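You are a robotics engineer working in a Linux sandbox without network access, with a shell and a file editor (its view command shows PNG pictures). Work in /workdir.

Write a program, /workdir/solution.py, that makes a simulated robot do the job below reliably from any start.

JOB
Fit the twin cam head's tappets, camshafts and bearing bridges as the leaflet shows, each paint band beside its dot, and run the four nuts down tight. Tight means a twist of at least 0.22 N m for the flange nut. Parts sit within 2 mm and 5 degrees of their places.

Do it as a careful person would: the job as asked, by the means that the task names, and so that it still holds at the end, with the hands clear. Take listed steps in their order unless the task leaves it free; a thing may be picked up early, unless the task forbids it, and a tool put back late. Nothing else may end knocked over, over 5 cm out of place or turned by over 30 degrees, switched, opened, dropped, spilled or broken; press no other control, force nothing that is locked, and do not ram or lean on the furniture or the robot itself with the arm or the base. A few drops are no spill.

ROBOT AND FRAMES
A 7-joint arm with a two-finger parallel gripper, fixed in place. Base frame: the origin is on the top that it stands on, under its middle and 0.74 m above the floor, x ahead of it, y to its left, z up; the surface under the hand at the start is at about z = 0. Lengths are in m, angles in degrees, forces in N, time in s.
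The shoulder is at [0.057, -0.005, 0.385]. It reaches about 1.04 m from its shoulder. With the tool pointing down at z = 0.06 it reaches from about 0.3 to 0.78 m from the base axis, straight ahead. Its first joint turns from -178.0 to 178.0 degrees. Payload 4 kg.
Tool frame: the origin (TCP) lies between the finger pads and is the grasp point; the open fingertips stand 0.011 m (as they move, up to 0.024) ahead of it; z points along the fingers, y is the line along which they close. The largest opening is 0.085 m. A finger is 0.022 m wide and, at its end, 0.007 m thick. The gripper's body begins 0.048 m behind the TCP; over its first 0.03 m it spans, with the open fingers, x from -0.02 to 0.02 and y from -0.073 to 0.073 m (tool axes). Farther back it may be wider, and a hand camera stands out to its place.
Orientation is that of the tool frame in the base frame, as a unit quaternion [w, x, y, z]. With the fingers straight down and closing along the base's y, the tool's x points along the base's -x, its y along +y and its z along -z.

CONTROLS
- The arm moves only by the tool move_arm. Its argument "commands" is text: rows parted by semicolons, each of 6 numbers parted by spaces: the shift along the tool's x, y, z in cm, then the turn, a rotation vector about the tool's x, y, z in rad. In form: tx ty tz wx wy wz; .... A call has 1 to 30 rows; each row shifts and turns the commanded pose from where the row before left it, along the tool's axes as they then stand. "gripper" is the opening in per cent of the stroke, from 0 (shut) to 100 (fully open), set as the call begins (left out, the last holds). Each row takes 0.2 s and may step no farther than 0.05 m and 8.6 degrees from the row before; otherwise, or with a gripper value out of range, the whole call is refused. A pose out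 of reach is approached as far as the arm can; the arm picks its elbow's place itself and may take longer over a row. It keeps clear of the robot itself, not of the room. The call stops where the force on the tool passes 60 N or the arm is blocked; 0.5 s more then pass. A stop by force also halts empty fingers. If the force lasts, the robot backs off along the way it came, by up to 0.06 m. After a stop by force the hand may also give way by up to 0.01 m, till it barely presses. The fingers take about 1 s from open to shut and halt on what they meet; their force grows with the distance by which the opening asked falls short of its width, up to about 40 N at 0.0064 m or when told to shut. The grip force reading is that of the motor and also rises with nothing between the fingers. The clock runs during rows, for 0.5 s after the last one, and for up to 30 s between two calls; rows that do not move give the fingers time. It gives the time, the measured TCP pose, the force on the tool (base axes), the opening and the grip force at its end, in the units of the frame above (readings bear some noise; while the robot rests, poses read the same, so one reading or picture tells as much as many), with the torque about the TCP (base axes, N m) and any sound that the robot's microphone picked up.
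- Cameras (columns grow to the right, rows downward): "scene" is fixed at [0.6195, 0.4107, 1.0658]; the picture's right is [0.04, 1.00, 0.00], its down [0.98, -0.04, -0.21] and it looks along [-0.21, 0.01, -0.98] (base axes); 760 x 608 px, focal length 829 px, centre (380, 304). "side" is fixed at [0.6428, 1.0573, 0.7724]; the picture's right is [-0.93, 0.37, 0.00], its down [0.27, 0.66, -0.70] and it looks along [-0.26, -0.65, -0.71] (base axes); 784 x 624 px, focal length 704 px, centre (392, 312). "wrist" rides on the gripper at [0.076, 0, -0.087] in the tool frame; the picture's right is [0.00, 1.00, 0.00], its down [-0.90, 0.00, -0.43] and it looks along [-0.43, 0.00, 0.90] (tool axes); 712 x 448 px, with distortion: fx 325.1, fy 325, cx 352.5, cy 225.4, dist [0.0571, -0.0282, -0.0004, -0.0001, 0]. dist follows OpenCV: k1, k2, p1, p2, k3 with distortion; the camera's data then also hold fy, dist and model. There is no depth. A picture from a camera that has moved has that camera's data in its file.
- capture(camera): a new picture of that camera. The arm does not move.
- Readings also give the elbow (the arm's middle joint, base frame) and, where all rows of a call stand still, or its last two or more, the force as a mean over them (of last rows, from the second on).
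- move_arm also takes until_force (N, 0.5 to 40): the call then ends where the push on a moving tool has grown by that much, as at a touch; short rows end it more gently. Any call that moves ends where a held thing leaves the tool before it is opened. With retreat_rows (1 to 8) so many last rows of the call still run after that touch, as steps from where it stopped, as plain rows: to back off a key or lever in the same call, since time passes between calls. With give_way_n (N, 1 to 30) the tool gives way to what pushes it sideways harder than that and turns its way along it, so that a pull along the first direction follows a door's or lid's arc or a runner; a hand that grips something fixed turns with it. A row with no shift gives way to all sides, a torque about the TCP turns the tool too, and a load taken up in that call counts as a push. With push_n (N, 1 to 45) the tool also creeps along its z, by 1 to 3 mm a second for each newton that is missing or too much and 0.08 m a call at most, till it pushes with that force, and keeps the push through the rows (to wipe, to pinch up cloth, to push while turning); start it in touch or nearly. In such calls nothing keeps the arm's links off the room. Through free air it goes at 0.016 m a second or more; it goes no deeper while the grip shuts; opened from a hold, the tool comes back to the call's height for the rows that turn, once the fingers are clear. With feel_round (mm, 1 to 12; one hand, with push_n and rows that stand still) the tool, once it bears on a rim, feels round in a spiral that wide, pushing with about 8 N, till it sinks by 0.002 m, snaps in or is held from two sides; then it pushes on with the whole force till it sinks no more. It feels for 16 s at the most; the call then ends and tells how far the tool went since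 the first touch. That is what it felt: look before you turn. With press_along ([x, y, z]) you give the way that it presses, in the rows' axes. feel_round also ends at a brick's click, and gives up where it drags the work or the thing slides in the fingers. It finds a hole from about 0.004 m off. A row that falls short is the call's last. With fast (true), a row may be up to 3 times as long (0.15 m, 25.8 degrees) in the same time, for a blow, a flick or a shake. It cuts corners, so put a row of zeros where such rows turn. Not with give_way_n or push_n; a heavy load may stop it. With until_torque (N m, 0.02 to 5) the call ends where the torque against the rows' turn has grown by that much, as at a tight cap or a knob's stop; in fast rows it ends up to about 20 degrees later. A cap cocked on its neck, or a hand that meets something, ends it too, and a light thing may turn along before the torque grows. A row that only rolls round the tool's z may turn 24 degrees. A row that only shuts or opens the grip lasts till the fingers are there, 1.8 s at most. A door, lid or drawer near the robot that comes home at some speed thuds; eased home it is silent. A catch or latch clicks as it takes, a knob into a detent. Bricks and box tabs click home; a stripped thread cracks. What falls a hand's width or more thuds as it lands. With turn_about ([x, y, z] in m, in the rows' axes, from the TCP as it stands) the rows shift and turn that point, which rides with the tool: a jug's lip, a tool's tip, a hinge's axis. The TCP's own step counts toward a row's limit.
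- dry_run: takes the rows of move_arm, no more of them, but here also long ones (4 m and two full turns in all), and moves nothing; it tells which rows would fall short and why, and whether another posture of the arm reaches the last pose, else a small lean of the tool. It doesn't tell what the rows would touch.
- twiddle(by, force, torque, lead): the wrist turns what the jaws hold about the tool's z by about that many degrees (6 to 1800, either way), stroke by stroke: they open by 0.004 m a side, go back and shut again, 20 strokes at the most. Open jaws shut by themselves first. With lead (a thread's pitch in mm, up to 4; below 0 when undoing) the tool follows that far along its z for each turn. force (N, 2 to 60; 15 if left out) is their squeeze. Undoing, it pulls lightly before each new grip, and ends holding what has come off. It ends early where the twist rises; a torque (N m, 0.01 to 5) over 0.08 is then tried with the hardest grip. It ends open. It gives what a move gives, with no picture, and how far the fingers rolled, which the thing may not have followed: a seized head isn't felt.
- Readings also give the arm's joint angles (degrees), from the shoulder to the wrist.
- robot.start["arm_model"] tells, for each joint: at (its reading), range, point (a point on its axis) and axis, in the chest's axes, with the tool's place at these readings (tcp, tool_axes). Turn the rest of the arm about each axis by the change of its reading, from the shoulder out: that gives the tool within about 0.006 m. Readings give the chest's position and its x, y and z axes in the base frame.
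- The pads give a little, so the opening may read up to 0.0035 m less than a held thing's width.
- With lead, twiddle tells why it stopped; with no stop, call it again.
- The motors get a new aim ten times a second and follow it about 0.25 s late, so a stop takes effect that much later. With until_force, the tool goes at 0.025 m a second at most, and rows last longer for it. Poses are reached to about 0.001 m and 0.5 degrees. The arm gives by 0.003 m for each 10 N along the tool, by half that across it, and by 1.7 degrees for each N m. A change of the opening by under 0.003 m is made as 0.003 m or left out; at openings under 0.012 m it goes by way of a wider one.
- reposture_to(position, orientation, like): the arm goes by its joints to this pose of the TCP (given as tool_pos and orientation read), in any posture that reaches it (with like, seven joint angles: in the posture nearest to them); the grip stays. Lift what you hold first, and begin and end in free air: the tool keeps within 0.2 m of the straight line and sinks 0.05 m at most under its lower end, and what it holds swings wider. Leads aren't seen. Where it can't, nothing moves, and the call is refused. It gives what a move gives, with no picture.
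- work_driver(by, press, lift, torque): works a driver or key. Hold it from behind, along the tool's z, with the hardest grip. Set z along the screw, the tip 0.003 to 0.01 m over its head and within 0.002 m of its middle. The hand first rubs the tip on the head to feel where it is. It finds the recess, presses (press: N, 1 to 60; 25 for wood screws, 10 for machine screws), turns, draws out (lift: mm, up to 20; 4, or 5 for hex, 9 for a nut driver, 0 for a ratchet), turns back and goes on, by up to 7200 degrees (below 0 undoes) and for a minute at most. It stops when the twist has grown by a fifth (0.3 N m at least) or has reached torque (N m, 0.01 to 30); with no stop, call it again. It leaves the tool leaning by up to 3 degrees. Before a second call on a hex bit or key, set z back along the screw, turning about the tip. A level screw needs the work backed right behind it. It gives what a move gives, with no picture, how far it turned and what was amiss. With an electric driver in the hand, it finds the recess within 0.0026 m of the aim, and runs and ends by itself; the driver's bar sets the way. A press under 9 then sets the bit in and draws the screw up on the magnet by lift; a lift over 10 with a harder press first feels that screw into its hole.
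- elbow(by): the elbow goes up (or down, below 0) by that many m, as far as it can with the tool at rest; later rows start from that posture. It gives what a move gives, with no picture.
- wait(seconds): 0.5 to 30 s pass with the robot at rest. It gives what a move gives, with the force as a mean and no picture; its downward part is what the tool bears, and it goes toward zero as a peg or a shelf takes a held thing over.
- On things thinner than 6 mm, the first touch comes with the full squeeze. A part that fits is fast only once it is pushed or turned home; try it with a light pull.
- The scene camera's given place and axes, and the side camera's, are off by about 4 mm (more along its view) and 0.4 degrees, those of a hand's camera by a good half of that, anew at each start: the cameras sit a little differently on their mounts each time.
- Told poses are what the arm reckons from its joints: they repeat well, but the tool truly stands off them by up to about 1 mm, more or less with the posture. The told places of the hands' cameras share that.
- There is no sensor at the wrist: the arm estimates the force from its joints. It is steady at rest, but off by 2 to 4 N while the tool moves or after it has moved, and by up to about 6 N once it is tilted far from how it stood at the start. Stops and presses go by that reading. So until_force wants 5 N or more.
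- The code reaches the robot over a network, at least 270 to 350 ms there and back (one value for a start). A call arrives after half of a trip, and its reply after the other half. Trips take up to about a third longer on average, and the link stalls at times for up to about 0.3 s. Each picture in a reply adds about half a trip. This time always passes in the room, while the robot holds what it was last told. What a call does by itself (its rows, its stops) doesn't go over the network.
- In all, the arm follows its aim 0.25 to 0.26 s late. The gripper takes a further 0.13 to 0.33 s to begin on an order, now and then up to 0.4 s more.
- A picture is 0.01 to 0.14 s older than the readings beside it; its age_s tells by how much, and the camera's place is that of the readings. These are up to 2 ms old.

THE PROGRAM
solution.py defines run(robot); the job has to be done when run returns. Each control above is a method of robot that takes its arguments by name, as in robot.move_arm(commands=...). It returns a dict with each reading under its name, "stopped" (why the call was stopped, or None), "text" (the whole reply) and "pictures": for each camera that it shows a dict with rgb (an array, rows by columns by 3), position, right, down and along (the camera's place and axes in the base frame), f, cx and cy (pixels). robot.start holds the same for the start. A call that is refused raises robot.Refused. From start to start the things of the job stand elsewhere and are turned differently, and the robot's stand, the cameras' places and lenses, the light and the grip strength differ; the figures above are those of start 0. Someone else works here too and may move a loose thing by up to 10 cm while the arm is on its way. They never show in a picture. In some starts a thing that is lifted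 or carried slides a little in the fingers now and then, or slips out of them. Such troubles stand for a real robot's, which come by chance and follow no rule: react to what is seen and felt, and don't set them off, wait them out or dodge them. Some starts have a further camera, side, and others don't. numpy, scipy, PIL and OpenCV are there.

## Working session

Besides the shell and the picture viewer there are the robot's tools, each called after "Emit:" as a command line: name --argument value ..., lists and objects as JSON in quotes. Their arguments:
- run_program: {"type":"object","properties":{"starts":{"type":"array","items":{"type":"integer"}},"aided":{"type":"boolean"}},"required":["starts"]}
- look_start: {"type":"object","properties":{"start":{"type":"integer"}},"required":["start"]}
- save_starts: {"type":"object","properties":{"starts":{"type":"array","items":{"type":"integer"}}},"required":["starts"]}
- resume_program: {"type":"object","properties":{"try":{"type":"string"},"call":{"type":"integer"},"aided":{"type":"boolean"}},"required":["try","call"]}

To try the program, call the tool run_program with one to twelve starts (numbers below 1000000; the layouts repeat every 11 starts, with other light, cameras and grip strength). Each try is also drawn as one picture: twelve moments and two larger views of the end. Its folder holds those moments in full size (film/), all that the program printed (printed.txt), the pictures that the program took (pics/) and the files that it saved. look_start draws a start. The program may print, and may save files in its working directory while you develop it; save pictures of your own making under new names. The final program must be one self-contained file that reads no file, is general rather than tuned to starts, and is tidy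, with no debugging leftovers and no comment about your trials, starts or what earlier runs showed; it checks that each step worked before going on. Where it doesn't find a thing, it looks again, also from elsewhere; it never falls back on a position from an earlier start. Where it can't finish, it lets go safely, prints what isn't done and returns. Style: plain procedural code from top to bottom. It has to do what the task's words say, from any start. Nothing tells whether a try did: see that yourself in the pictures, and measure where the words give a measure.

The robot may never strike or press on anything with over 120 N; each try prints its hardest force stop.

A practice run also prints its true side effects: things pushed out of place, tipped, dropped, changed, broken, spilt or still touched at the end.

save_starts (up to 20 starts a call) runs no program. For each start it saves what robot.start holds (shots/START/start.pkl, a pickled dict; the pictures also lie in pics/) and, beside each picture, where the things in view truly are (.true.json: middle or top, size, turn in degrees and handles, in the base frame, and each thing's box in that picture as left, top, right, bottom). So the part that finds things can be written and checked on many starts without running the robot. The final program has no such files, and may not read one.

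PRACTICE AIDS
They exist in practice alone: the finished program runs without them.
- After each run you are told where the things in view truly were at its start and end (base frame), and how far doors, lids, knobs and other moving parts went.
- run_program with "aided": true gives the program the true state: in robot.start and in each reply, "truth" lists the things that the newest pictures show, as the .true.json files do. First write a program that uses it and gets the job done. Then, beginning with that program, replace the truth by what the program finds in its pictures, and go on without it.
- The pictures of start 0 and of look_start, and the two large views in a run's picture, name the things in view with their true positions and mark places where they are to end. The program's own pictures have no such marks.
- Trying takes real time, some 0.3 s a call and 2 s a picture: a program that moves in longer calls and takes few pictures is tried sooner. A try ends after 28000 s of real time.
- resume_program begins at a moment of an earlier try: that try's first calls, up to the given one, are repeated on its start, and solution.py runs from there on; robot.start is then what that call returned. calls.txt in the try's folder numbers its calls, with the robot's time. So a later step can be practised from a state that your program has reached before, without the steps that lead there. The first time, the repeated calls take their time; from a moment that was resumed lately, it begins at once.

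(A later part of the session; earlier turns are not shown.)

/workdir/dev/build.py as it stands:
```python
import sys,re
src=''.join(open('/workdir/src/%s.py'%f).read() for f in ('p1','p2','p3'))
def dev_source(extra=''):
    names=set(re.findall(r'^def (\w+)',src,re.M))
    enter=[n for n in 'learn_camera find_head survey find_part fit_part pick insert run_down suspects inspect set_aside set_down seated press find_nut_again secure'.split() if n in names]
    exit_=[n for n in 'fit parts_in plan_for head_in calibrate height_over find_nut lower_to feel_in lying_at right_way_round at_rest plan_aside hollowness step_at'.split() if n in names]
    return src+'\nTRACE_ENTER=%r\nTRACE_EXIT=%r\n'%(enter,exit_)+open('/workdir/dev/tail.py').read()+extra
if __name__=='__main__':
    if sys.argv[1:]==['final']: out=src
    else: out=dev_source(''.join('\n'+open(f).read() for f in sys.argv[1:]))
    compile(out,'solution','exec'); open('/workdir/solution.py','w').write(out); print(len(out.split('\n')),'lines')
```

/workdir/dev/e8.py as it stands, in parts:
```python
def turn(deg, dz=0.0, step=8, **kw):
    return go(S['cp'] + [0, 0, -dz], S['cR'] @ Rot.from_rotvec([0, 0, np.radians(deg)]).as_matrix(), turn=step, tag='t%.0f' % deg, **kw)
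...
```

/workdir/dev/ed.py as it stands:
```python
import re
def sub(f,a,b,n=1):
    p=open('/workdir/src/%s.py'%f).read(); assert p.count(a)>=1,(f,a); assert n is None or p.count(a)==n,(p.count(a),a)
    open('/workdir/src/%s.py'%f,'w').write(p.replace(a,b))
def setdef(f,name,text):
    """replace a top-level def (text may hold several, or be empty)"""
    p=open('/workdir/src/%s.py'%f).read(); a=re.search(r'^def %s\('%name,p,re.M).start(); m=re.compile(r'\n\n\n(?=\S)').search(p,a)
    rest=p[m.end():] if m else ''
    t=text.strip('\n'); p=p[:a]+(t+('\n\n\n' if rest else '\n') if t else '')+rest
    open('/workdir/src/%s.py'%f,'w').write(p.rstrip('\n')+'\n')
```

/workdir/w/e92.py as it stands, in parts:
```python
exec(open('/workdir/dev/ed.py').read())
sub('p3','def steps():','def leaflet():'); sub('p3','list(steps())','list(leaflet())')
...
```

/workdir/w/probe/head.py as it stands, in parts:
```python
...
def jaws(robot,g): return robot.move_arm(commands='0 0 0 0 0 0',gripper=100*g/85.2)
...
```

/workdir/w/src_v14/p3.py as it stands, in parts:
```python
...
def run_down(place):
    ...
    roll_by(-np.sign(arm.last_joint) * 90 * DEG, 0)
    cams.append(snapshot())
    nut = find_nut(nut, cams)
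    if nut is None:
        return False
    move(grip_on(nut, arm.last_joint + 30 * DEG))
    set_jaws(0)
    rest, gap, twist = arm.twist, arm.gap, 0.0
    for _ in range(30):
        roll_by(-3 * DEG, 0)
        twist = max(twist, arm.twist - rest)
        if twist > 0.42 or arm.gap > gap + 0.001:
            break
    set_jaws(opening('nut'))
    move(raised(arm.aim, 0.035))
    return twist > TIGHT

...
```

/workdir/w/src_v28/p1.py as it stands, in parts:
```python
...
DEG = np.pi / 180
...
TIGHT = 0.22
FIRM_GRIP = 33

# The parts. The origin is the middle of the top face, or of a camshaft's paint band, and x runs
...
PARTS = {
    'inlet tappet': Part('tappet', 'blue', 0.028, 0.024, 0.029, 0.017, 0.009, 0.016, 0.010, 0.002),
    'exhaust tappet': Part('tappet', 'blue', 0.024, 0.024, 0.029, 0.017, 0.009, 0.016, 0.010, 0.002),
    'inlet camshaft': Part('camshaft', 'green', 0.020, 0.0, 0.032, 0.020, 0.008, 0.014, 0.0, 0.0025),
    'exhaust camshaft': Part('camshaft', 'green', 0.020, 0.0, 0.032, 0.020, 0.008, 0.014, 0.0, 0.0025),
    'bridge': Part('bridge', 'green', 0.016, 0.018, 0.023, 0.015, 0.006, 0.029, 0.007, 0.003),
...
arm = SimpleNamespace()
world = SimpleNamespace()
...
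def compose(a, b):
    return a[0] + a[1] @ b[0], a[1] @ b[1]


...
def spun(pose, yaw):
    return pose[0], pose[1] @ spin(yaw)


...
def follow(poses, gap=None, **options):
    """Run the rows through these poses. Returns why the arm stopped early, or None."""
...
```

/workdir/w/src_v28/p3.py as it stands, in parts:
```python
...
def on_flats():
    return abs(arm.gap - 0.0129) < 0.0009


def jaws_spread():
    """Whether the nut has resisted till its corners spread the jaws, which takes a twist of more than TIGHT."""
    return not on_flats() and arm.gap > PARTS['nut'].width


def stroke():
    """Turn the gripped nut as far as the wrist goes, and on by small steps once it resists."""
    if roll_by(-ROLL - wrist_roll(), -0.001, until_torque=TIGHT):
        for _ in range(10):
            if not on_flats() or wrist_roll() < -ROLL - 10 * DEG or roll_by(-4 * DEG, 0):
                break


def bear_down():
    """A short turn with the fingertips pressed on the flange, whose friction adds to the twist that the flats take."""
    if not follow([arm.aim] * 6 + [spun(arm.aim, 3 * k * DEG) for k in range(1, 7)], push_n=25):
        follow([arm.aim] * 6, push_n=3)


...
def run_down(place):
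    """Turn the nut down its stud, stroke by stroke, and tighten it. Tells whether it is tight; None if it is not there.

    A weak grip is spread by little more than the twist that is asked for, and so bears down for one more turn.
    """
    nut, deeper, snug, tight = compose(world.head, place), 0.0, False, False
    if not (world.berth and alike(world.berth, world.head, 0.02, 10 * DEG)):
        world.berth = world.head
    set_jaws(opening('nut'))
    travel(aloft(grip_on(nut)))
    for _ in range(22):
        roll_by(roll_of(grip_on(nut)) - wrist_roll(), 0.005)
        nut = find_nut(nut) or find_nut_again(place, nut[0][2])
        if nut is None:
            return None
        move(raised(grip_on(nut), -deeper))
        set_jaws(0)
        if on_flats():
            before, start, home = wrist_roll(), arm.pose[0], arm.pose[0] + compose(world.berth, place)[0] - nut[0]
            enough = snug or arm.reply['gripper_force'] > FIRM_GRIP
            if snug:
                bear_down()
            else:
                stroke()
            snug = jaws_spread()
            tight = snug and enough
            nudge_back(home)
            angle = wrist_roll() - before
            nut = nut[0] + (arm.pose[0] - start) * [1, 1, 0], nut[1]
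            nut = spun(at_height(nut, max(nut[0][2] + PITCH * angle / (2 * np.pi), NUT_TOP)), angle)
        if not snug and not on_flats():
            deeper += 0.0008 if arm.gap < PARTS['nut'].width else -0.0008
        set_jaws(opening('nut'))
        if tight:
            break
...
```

```bash
cd /workdir; cat solution.py; cat w/probe/head.py; grep -n "^def " src/p2.py; cat dev/ev.sh; cat w/t87.py
```

```text
import numpy as np
from scipy.spatial.transform import Rotation
D=np.pi/180
def yaw(r):
    w,x,y,z=r['orientation']; a=Rotation.from_quat([x,y,z,w]).as_matrix(); return np.arctan2(a[1,0],a[0,0])/D
def nut(robot,r0):
    r=robot.capture(camera='wrist'); p=np.array(r0['tool_pos'])
    T=r.get('truth') or []
    if isinstance(T,dict): T=T.get('things',[])
    n=[t for t in T if 'nut' in t['name'] and np.hypot(*(np.array(t['centre'])-p)[:2])<.02]
    h=[t for t in T if 'head' in t['name']]
    return (n[0]['yaw'] if n else None, n[0]['centre'][2] if n else None, h[0]['yaw'] if h else None)
def say(tag,r,extra=''):
    print('%-10s yaw %7.1f gap %.1f/%.0f T %.2f Fz %.1f z %.1f'%(tag,yaw(r),r['finger_gap']*1e3,r['gripper_force'],r['torque'][2],r['wrist_force'][2],r['tool_pos'][2]*1e3),extra,r['stopped'] or '',flush=True)
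def roll(robot,deg,n=1,**kw):
    return robot.move_arm(commands='; '.join(['0 0 0 0 0 %.5f'%(deg*D/n)]*n),**kw)
def jaws(robot,g): return robot.move_arm(commands='0 0 0 0 0 0',gripper=100*g/85.2)
def wrap(a,p): return (a+p/2)%p-p/2
def past(robot,r):
    n,z,h=nut(robot,r); return (h-n)%30 if n is not None else None
def text(r): return ' ; '.join(l[:200] for l in r['text'].split('\n') if not l.startswith(('chest','elbow','orientation','joint','clock','tool_pos','wrist_force','torque','finger_gap','gripper_force','mean force')))
def regrip(robot,home,off,dz=0.0):
    """open, go back to the home position, square to the flats, shut"""
    r=jaws(robot,21); n,z,h=nut(robot,r)
    want=home[1]+wrap(n+off-home[1],60)
    d=wrap(yaw(r)-want,360); k=int(abs(d)/20)+1
    r=roll(robot,d,k)
    w,x,y,z=r['orientation']; a=Rotation.from_quat([x,y,z,w]).as_matrix()
    s=a.T@(home[0]+[0,0,dz]-np.array(r['tool_pos']))*100
    r=robot.move_arm(commands='%.3f %.3f %.3f 0 0 0'%tuple(s))
    return jaws(robot,0)
def undo(robot,home,off):
    r=regrip(robot,home,off); r=roll(robot,-30,2); say('undone',r,nut(robot,r)); return r
def run(robot):
    r=robot.start; n=nut(robot,r); say('start',r,n); off=wrap(yaw(r)-n[0],60)
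    home=(np.array(r['tool_pos']),yaw(r))
    def done(tag,r):
        say(tag,r,(past(robot,r),round(r['clock'])))
    def slow():
        for k in range(20):
            r=roll(robot,4)
            if r['finger_gap']>.0139: break
        return r
    done('slow',slow())
    for k in range(6):
        regrip(robot,home,off); roll(robot,3); done('crawl',roll(robot,9,30))
    regrip(robot,home,off); roll(robot,8,2)
    for k in range(2): done('dwell',robot.wait(seconds=10))
    regrip(robot,home,off); done('back',roll(robot,-12,12))
    jaws(robot,21)
import numpy as np
from scipy.spatial.transform import Rotation
D=np.pi/180
def yaw(r):
    w,x,y,z=r['orientation']; a=Rotation.from_quat([x,y,z,w]).as_matrix(); return np.arctan2(a[1,0],a[0,0])/D
def nut(robot,r0):
    r=robot.capture(camera='wrist'); p=np.array(r0['tool_pos'])
    T=r.get('truth') or []
    if isinstance(T,dict): T=T.get('things',[])
    n=[t for t in T if 'nut' in t['name'] and np.hypot(*(np.array(t['centre'])-p)[:2])<.02]
    h=[t for t in T if 'head' in t['name']]
    return (n[0]['yaw'] if n else None, n[0]['centre'][2] if n else None, h[0]['yaw'] if h else None)
def say(tag,r,extra=''):
    print('%-10s yaw %7.1f gap %.1f/%.0f T %.2f Fz %.1f z %.1f'%(tag,yaw(r),r['finger_gap']*1e3,r['gripper_force'],r['torque'][2],r['wrist_force'][2],r['tool_pos'][2]*1e3),extra,r['stopped'] or '',flush=True)
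def roll(robot,deg,n=1,**kw):
    return robot.move_arm(commands='; '.join(['0 0 0 0 0 %.5f'%(deg*D/n)]*n),**kw)
def jaws(robot,g): return robot.move_arm(commands='0 0 0 0 0 0',gripper=100*g/85.2)
def wrap(a,p): return (a+p/2)%p-p/2
def past(robot,r):
    n,z,h=nut(robot,r); return (h-n)%30 if n is not None else None
def text(r): return ' ; '.join(l[:200] for l in r['text'].split('\n') if not l.startswith(('chest','elbow','orientation','joint','clock','tool_pos','wrist_force','torque','finger_gap','gripper_force','mean force')))
def regrip(robot,home,off,dz=0.0):
    """open, go back to the home position, square to the flats, shut"""
    r=jaws(robot,21); n,z,h=nut(robot,r)
    want=home[1]+wrap(n+off-home[1],60)
    d=wrap(yaw(r)-want,360); k=int(abs(d)/20)+1
    r=roll(robot,d,k)
    w,x,y,z=r['orientation']; a=Rotation.from_quat([x,y,z,w]).as_matrix()
    s=a.T@(home[0]+[0,0,dz]-np.array(r['tool_pos']))*100
    r=robot.move_arm(commands='%.3f %.3f %.3f 0 0 0'%tuple(s))
    return jaws(robot,0)
def undo(robot,home,off):
    r=regrip(robot,home,off); r=roll(robot,-30,2); say('undone',r,nut(robot,r)); return r
5:def told_pose(picture):
10:def camera_of(picture, on_hand):
21:def snapshot(name='wrist'):
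32:def eye_of(cam):
36:def project(cam, points):
48:def masked(cam, boxes, margin=0.001):
57:def without(cam, boxes):
61:def sampled(image, pixels):
69:def colours(cam, points):
73:def tinge(rgb, name):
82:def mean_colour(cam, points):
94:def contour(points, normals, tangents, step=ANY):
98:def circle(centre, radius, count, step=ANY):
103:def segment(a, b, count, step=ANY):
108:def band_colour(kind):
112:def is_fitted(x, y):
116:def head_outline(eye):
131:def camshaft_outline(kind, eye):
149:def hidden(eye, points, boxes):
160:def stands_out(view, points, face):
167:def creases(view, points, tangents, *faces):
174:def straight(view, a, b, *faces):
178:def rim(view, centre, radius, face, outer=1):
184:def drum(view, radius, top, bottom):
191:def bridge_edges(view):
210:def nut_edges(view):
227:def lobe_edges(view):
244:def whole_outline(kind, eye, up):
257:def outline_of(kind, pose, cam, whole=False):
288:def find_edges(cam, rows, span):
317:def robust_solve(matrix, misses, limit, prior, offset):
328:def freedom(x=0.0, y=0.0, z=0.0, roll=0.0, pitch=0.0, yaw=0.0):
335:def fit(kind, pose, cams, free=FLAT, spans=(0.004, 0.002, 0.0012), frame=None, whole=False):
351:def calibrate(head, cams):
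370:def plan_view(cam, centre, half, cell):
377:def peaks(score, least, apart, most):
386:def paint_spots(flat, places, colour, radius, least, most=10):
394:def edge_field(image):
402:def round_spots(flat, places, radius, least, most):
414:def edge_match(kind, pose, cam, width=0.0009):
423:def head_in(cam, centre, half):
439:def tray_in(flats, places, colour):
455:def opened(mask, cells):
460:def bare_in(flats, places):
470:def depth_in(mask, cell):
475:def guesses_in(cam, kind, centre, half):
497:def looks_like(kind, pose, cam):
512:def convincing(thing, cam):
517:def sprocket_first(pose, cam):
527:def parts_in(cam, kind, centre, half):
541:def driver_in(cam, centre, half):
559:def likeness(kind, rgb):
565:def core_of(kind):
577:def ranked(kind, poses, cams, shifts, whole=False):
609:def attitudes(kind):
622:def pulled_in(kind, pose, cams):
631:def lying_at(kind, spot, cams, turns, reach=0.012):
642:def novelty(cam, flat, places):
651:def patches_of(kind, cams, centre, half):
661:def hollowness(kind, pose, cams):
676:def right_way_round(kind, pose, cams):
#!/bin/bash
# notable events per run
for f in runs/$1*/log.txt; do echo "== $f"; grep -nE "pick  False|insert  False|left the tool|heard|seated  False|inspect  False|set_aside  None|plan_aside  None|run_down  (None|False)|feel_in|find_nut  None|UNFLIP|head_in  None|> find_part|> set_aside|passed its limit|blocked|out of reach|elbow.*stop" $f | sed -E 's/ +/ /g; s/e\[[^]]*\] //; s/\{kind=//' | cut -c1-${W:-170}; done
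import re,glob,sys,numpy as np
for f in sorted(glob.glob('runs/%s*/log.txt'%sys.argv[1])):
    big=[];grip=0
    for l in open(f):
        m=re.search(r'#(\d+) t[\d.]+ .* F\[(.*?)\] T(\S+) g([\d.]+)/(\d+)',l)
        if m:
            F=np.array(m.group(2).split(),float)
            big.append((round(float(np.linalg.norm(F))),int(m.group(1)),'push' if 'push_n' in l else 'uf' if 'until_force' in l else 'ut' if 'until_torque' in l else ''))
            if abs(float(m.group(4))-12.9)<0.5: grip=int(m.group(5))
    print(f.split('/')[1],'grip',grip,sorted(big,reverse=True)[:7])
```

```bash
cd /workdir; python3 dev/build.py final; grep -n "^def " src/p1.py; sed -n '/^def take_reading/,/^def travel/p' src/p1.py | head -220; cat runs/045*/printed.txt
```

```text
2067 lines
80:def vec(*values):
84:def norm(v):
88:def unit(v):
92:def wrap(angle, period=2 * np.pi):
96:def turned(rotation_vector):
100:def turn_of(axes):
104:def spin(yaw):
108:def heading(direction):
112:def tilt_of(axes):
116:def around(centre, radius, count=16):
121:def grid_of(halves, steps):
126:def compose(a, b):
130:def inverse(pose):
134:def raised(pose, by):
138:def spun(pose, yaw):
142:def rolled(pose, angle):
146:def backed(tool, by):
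152:def at_height(pose, z):
156:def attitude(yaw, lean=(0.0, 0.0)):
161:def yaw_and_lean(axes):
167:def wrist_of(pose):
171:def in_reach(pose):
175:def drawn_in(pose):
182:def alike(pose, other, distance, angle):
186:def roll_of(pose):
191:def tip_length(gap):
196:def box(pose, x, y, z):
202:def corners_of(boxes):
207:def finger_boxes(tool, gap):
220:def gripper_boxes(tool, gap):
224:def hand_boxes(tool, gap):
230:def part_boxes(kind, pose):
245:def hull_of(kind, pose):
257:def lowest_of(kind, pose):
261:def middle_of(kind, pose):
265:def deck_boxes(head):
277:def held_boxes(tool):
281:def head_boxes():
285:def level_at(point):
293:def surface_points(boxes):
301:def clearance(tool, gap, points):
313:def take_reading(reply):
320:def reset_aim():
326:def refine_aim():
339:def wrist_roll():
344:def path_through(goals, step, turn):
363:def rows_of(poses):
371:def feasible(*goals):
376:def follow(poses, gap=None, **options):
402:def move(*goals, step=0.04, **options):
406:def lower_to(goal, force=7):
412:def hover_over(goal):
418:def feel_in():
423:def set_jaws(gap):
427:def roll_by(angle, lift, **options):
433:def safe_height(axes):
439:def aloft(pose):
443:def open_wide():
450:def lift_elbow():
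460:def unflip_wrist():
474:def travel(goal):
486:def venture(goal):
def take_reading(reply):
    w, x, y, z = reply['orientation']
    arm.pose = vec(*reply['tool_pos']) - arm.bias, Rotation.from_quat([x, y, z, w]).as_matrix()
    arm.gap, arm.joints, arm.reply = reply['finger_gap'], vec(*reply['joint angles']) * DEG, reply
    return reply


def reset_aim():
    """Rows start from the commanded pose, which is not told: begin estimating it anew."""
    arm.aim = arm.pose
    arm.doubt = np.diag([0.0015] * 3 + [0.3 * DEG] * 3) ** 2


def refine_aim():
    """One Kalman step of the commanded pose from the pose at which the tool stands in free air."""
    miss = np.r_[arm.pose[0] - arm.aim[0], turn_of(arm.pose[1] @ arm.aim[1].T)]
    if norm(miss[:3]) > 0.006 or norm(miss[3:]) > 2 * DEG:
        reset_aim()
        return
    noise = np.diag([0.0003] * 3 + [0.15 * DEG] * 3) ** 2
    gain = arm.doubt @ np.linalg.inv(arm.doubt + noise)
    step = gain @ miss
    arm.aim = arm.aim[0] + step[:3], turned(step[3:]) @ arm.aim[1]
    arm.doubt = arm.doubt - gain @ arm.doubt + np.diag([0.00018] * 3 + [0.02 * DEG] * 3) ** 2


def wrist_roll():
    """The roll of the commanded pose; the last joint tells which way round the wrist is wound."""
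    return arm.joints[6] + wrap(roll_of(arm.aim) - arm.joints[6])


def path_through(goals, step, turn):
    """Poses from the commanded pose through the goals; the wrist turns the way its joint allows."""
    here, roll, poses = arm.aim, wrist_roll(), []
    for goal in goals:
        (yaw, lean), (_, new_lean) = yaw_and_lean(here[1]), yaw_and_lean(goal[1])
        new_roll = roll + wrap(roll_of(goal) - roll)
        if abs(new_roll) > 185 * DEG and abs(new_roll) > abs(roll) + 5 * DEG:
            new_roll = wrap(new_roll)
        sweep = new_roll - roll + wrap(heading(wrist_of(goal)) - heading(wrist_of(here)))
        count = int(max(norm(goal[0] - here[0]) / step, np.hypot(sweep, norm(new_lean - lean)) / turn)) + 1
        shares = list(np.arange(1, count + 1) / count)
        if 0.012 < norm(goal[0] - here[0]) / count < 0.05:
            shares.insert(-1, 1 - 0.2 / count)
        poses += [drawn_in((here[0] + s * (goal[0] - here[0]), attitude(yaw + s * sweep, lean + s * (new_lean - lean))))
                  for s in shares]
        here, roll = goal, new_roll
    return poses


def rows_of(poses):
    rows = []
    for a, b in zip([arm.aim] + poses, poses):
        shift, axes = compose(inverse(a), b)
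        rows.append(' '.join('%.6f' % v for v in np.r_[100 * shift, turn_of(axes)]))
    return '; '.join(rows)


def feasible(*goals):
    rows = rows_of(path_through(goals, 0.5, 70 * DEG))
    return 'would fall short' not in arm.robot.dry_run(commands=rows)['text']


def follow(poses, gap=None, **options):
    """Run the rows through these poses. Returns why the arm stopped early, or None."""
    if gap is not None:
        options['gripper'] = float(np.clip(100 * gap / STROKE, 0, 100))
    for first in range(0, len(poses), 30):
        start, batch = arm.aim, poses[first:first + 30]
        reply = take_reading(arm.robot.move_arm(commands=rows_of(batch), **options))
        options.pop('gripper', None)
        arm.aim = batch[-1]
        way = arm.aim[0] - start[0]
        drift = np.eye(6)
        drift[:3, 3:] = np.cross(way, EYE)
        arm.doubt = drift @ arm.doubt @ drift.T
        if 'until_force' in options and reply['stopped'] and 'as was asked' in reply['stopped']:
            line = unit(way)
            arm.aim = start[0] + line * ((arm.pose[0] - start[0]) @ line), arm.aim[1]
            arm.doubt[:3, :3] += np.outer(line, line) * 0.0015 ** 2 + EYE * 0.0003 ** 2
            return reply['stopped']
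        if reply['stopped'] or 'out of reach' in reply['text']:
            reset_aim()
            return reply['stopped'] or 'out of reach'
        if 'push_n' in options or norm(arm.pose[0] - arm.aim[0]) > 0.012:
            reset_aim()
    return None


def move(*goals, step=0.04, **options):
    return follow(path_through(goals, step, 8 * DEG), **options)


def lower_to(goal, force=7):
    """Go to the goal slowly, up to the first touch. Returns the height that is left."""
    move(goal, step=0.004, until_force=force)
    return arm.pose[0][2] - goal[0][2]


def hover_over(goal):
    """Sink to a little above the goal, unless something is in the way, and see how far the aim has drifted."""
    if lower_to(raised(goal, 0.02), 14) < 0.005:
        refine_aim()


def feel_in():
    """Rub what is held round on the rim that it bears on, till it sinks in."""
    follow([arm.aim] * 2, push_n=10, feel_round=3, press_along=list(-arm.aim[1][2]))


def set_jaws(gap):
    follow([arm.aim], gap=gap)


def roll_by(angle, lift, **options):
    """Shift up or down by lift, then turn about the tool's own axis, anticlockwise from above."""
    start, count = raised(arm.aim, lift), int(abs(angle) / (15 * DEG)) + 1
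    return follow([spun(start, -angle * k / count) for k in range(count + 1)], **options)


def safe_height(axes):
    """The height from which the hand, turned this way, and what it holds are clear of everything on the table."""
    hanging = -lowest_of(world.kind, compose((0 * UP, axes), world.held)) if world.held else 0.0
    return max(TRAVEL, TALLEST + hanging) + 0.04 * (tilt_of(-axes) > 32 * DEG)


def aloft(pose):
    return at_height(pose, max(pose[0][2], safe_height(pose[1])))


def open_wide():
    """Rise clear of everything and open the jaws, so that they hide little."""
    if arm.gap < STROKE - 0.002:
        move(aloft(arm.aim))
        set_jaws(STROKE)


def lift_elbow():
    """Bring the elbow back up if it has swung far out to one side."""
    line = unit(wrist_of(arm.pose))
    side = unit(np.cross(UP, line))
    elbow = arm.reply['elbow'] - SHOULDER
    if np.arctan2(abs(elbow @ side), elbow @ np.cross(line, side)) > 55 * DEG:
        take_reading(arm.robot.elbow(by=0.3))
        reset_aim()


def unflip_wrist():
    """Bring the wrist back if it has flipped over, which halves the turn that it has left either way."""
    if abs(arm.joints[4]) < 110 * DEG or arm.joints[5] > 0:
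        return
    goal = arm.aim
    move(at_height(goal, max(goal[0][2], 0.32)))
    like = np.r_[arm.joints[:4], wrap(arm.joints[4:] * [1, -1, 1] + [np.pi, 0, np.pi])] / DEG
    with suppress(arm.robot.Refused):
        take_reading(arm.robot.reposture_to(position=arm.reply['tool_pos'], orientation=arm.reply['orientation'],
                                            like=like.tolist()))
        reset_aim()
    move(goal)


def travel(goal):
start      yaw  -174.2 gap 12.8/27 T -0.09 Fz 1.0 z 131.1 (-144.0, 0.108, -107.0) 
slow       yaw   142.6 gap 14.1/26 T 0.12 Fz 0.6 z 130.9 (11.0, 821) 
crawl      yaw  -159.9 gap 14.1/27 T -0.02 Fz 0.8 z 130.9 (13.0, 836) 
crawl      yaw  -161.9 gap 14.1/26 T 0.13 Fz 1.1 z 131.2 (14.0, 850) 
crawl      yaw  -163.8 gap 14.1/27 T 0.17 Fz 0.4 z 131.3 (16.0, 864) 
crawl      yaw  -164.7 gap 14.1/27 T 0.13 Fz 0.6 z 131.1 (17.0, 878) 
crawl      yaw  -165.5 gap 14.1/26 T 0.22 Fz 0.5 z 131.6 (19.0, 893) 
crawl      yaw  -167.6 gap 14.1/27 T 0.09 Fz 1.7 z 130.7 (20.0, 907) 
dwell      yaw  -164.9 gap 14.1/26 T -0.05 Fz 0.9 z 131.7 (20.0, 926) 
dwell      yaw  -164.9 gap 14.1/26 T -0.03 Fz 0.7 z 131.7 (20.0, 937) 
back       yaw  -145.4 gap 14.1/27 T -0.31 Fz -0.5 z 131.1 (20.0, 947) 
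```

```bash
cd /workdir; cat > /tmp/e29.py <<'EOF'
exec(open('/workdir/dev/ed.py').read())
setdef('p3','jaws_spread','''
def jaws_spread():
    """Whether the nut has resisted till its corners spread the jaws."""
    return not on_flats() and arm.gap > PARTS['nut'].width
''')
setdef('p3','bear_down','''
def pull():
    """Turn very slowly till the jaws are spread, which gives a snug nut the time to follow a little farther."""
    for start, end in ((3, 12), (0.3, 3), (0.3, 3)):
        angles = np.arange(start, end, 0.3) * DEG
        if follow([spun(arm.aim, angle) for angle in angles]) or not on_flats():
            break
''')
sub('p3','''    A weak grip is spread by little more than the twist that is asked for, and so bears down for one more turn.
''','''    A firm grip is spread only by well over the twist that is asked for; a weaker one makes up for it by slow pulls.
''')
sub('p3','''    nut, deeper, snug, tight = compose(world.head, place), 0.0, False, False
''','''    nut, deeper, pulls, snug, tight = compose(world.head, place), 0.0, 0, False, False
''')
sub('p3','for _ in range(22):','for _ in range(30):')
sub('p3','''            enough = snug or arm.reply['gripper_force'] > FIRM_GRIP
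            if snug:
                bear_down()
            else:
                stroke()
            snug = jaws_spread()
            tight = snug and enough
''','''            squeeze = arm.reply['gripper_force']
            if snug:
                pull()
                pulls += 1
            else:
                stroke()
            snug = jaws_spread()
            tight = snug and squeeze + PULL_WORTH * pulls > FIRM_GRIP
''')
sub('p1','FIRM_GRIP = 33\n','FIRM_GRIP = 41\nPULL_WORTH = 3\n')
EOF
python3 /tmp/e29.py; sed -n 20,56p src/p1.py; python3 dev/build.py; cat dev/tail.py | head -80; ls runs/039_start103; ls runs | tail -20
```

```text
UP = np.array([0.0, 0.0, 1.0])
EYE = np.eye(3)
ORIGIN = np.zeros(3), EYE

# The arm and the hand.
SHOULDER = np.array([0.06, 0.0, 0.385])
WRIST_TO_TCP = 0.3095
WRIST_REACH = (0.255, 0.722)
CAMERA = np.array([0.0756, 0.0, -0.0859])
STROKE = 0.0852
ROLL = 170 * DEG
RELEASE = 0.0045
TRAVEL = 0.17
TALLEST = 0.13

# The head, in its own frame: the blue dot lies towards +y and the sprockets go towards +x.
FACE = 0.062
BORES = (-0.075, -0.0342, 0.0342, 0.075)
CAM_LINE = 0.028
SADDLE = 0.086
PEDESTAL = 0.1025
STUD_LINE = 0.0473
STUD_TOP = 0.115
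TAPPET_TOP = 0.070
BRIDGE_TOP = 0.104
NUT_HEIGHT = 0.008
NUT_TOP = BRIDGE_TOP + NUT_HEIGHT
LEAD_IN = 0.003
PITCH = 0.00125
TIGHT = 0.22
FIRM_GRIP = 41
PULL_WORTH = 3

# The parts. The origin is the middle of the top face, or of a camshaft's paint band, and x runs
# along a part, so that the jaws close along y. rest: the origin's height on a tray; bite: how far
# the fingertips reach below the origin; play: what the jaws open beyond the width; entry: how far
# the part slides in to its place; short: how much of that it does by its own weight, since the
2167 lines


# ================================================================ development only
import pickle, time, traceback, warnings, sys
warnings.simplefilter('ignore')
np.set_printoptions(precision=1, suppress=True, linewidth=220)
DEV = SimpleNamespace(t0=time.time(), limit=4500, log=None, n=0, pic=0, clock=0, depth=0, replay=False)
def log(*a):
    print('  ' * DEV.depth + ' '.join(str(x) for x in a), file=DEV.log, flush=True)
def show(v):
    if isinstance(v, tuple) and len(v) == 2 and isinstance(v[1], np.ndarray) and v[1].shape == (3, 3):
        if -0.999999 < v[1][2, 2] < -0.55:
            y, l = yaw_and_lean(v[1]); return '<%s y%.1f l%s>' % (v[0] * 1000, y / DEG, l / DEG)
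        if v[1][2, 2] < 0.9999: return '<%s y%.1f tilt%.0f to%.0f>' % (v[0] * 1000, heading(v[1][:, 0]) / DEG, tilt_of(v[1]) / DEG, heading(v[1][:, 2]) / DEG)
        return '<%s y%.1f>' % (v[0] * 1000, heading(v[1][:, 0]) / DEG)
    if isinstance(v, SimpleNamespace):
        if hasattr(v, 'share'):
            return '{%s %s n%d s%.2f m%.2f d%s %s}' % (v.kind, show(v.pose), v.count, v.share, v.match, v.shift[:3] * 1000, v.shift[3:] / DEG)
        if hasattr(v, 'image'): return 'pic%s' % getattr(v, 'n', '?')
        return '{' + ' '.join('%s=%s' % (k, show(x)) for k, x in vars(v).items()) + '}'
    if isinstance(v, np.ndarray): return str(v * 1000)
    if isinstance(v, (float, np.floating)): return '%.4g' % v
    if isinstance(v, dict): return '..'
    if isinstance(v, list): return '[' + ' '.join(show(x) for x in v[:4]) + ']'
    return str(v)
class Spy:
    def __init__(self, robot):
        self.robot = robot; self.start = robot.start; self.Refused = robot.Refused
        self.f = open('replies.pkl', 'wb') if not DEV.replay else None
        self.keep('start', {}, robot.start)
    def keep(self, name, kw, r):
        if self.f:
            q = dict(r); q['pictures'] = {k: dict(p, rgb=cv2.imencode('.png', p['rgb'], [cv2.IMWRITE_PNG_COMPRESSION, 1])[1]) for k, p in (r.get('pictures') or {}).items()}
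            pickle.dump((name, kw, q), self.f); self.f.flush()
    def __getattr__(self, name):
        def call(**kw):
            if time.time() - DEV.t0 > DEV.limit: raise TimeoutError('development time limit')
            r = getattr(self.robot, name)(**kw); DEV.n += 1
            self.keep(name, kw, r)
            if name == 'dry_run':
                if 'every row is in reach' not in r['text']: log('#%d dry' % DEV.n, r['text'][:90].replace('\n', ' '))
                return r
            if name == 'capture': DEV.pic += 1
            else: DEV.clock = r['clock']; DEV.last = r
            return r
        return call
_follow = follow
def follow(poses, **kw):
    out = _follow(poses, **kw); r = DEV.last
    skip = ('chest', 'elbow', 'orientation', 'joint', 'clock', 'tool_pos', 'wrist_force', 'torque', 'finger_gap', 'gripper_force', 'mean force')
    log('#%d t%.1f %dr %s e%s F%s T%.2f g%.1f/%.0f j7 %.0f' % (DEV.n, r['clock'], len(poses), show(arm.pose), (arm.pose[0] - poses[-1][0]) * 1000, vec(*r['wrist_force']), r['torque'][2], arm.gap * 1000, r['gripper_force'], arm.joints[6] / DEG),
        ' '.join('%s=%s' % (k, show(v)) for k, v in kw.items() if k != 'touching'), ' ; '.join(l[:110] for l in r['text'].split('\n') if not l.startswith(skip)))
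    return out
_snapshot = snapshot
def snapshot(name='wrist'):
    before = arm.pose
    cam = _snapshot(name); cam.n = DEV.n
    log('#%d pic %s settle%s e%s' % (DEV.n, name, (arm.pose[0] - before[0]) * 1000, (arm.pose[0] - arm.aim[0]) * 1000))
    if not DEV.replay:
        pickle.dump((DEV.n, {k: ([c.n for c in v] if k == 'before' else v) for k, v in vars(world).items()}, {k: v for k, v in vars(arm).items() if k not in ('robot', 'reply')}), DEV.states); DEV.states.flush()
    return cam
_lift = lift_elbow
def lift_elbow():
    n, p, e = DEV.n, arm.pose, vec(*arm.reply['elbow']); _lift()
    if DEV.n > n: log('#%d elbow' % DEV.n, e * 1000, '->', vec(*arm.reply['elbow']) * 1000, 'tool moved', (arm.pose[0] - p[0]) * 1000, 'j7 %.0f' % (arm.joints[6] / DEG), DEV.last['text'][-100:].replace('\n', ' '))
_unflip = unflip_wrist
def unflip_wrist():
    n, q = DEV.n, arm.joints; _unflip()
    if DEV.n > n: log('#%d UNFLIP' % DEV.n, q / DEG, '->', arm.joints / DEG)
def traced(name, enter=True):
    f = globals()[name]
    def g(*a, **kw):
        caller = sys._getframe(1).f_code.co_name
        if name == 'fit' and caller in ('<listcomp>', 'parts_in', 'head_in', 'pulled_in'): return f(*a, **kw)
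        if enter: log('>', name, *[show(x) for x in a]); DEV.depth += 1
        try: out = f(*a, **kw)
        finally: DEV.depth -= enter
        if name in ('parts_in', 'driver_in') and not out: return out
        log('<', name, caller if name == 'fit' else '', show(out))
        return out
calls.txt
film
film.png
log.txt
pics
printed.txt
replies.pkl
solution.py
states.pkl
038_start98
038_start99
039_start100
039_start101
039_start102
039_start103
039_start104
039_start105
039_start106
039_start107
039_start108
039_start109
039_start91
039_start96
040_start103
041_start103
042_start103
043_start73
044_start73
045_start73
```

```bash
cd /workdir; cat > /tmp/e30.py <<'EOF'
exec(open('/workdir/dev/ed.py').read())
setdef('p3','pull','''
def pull():
    """Turn very slowly till the jaws are spread, which gives a snug nut the time to follow a little farther."""
    angles = np.linspace(3, 12, 30)
    for _ in range(3):
        if follow([spun(arm.aim, angle * DEG) for angle in angles]) or not on_flats():
            break
        angles = np.linspace(0.3, 3, 10)
''')
EOF
python3 /tmp/e30.py; python3 dev/build.py
```

```text
2168 lines
```

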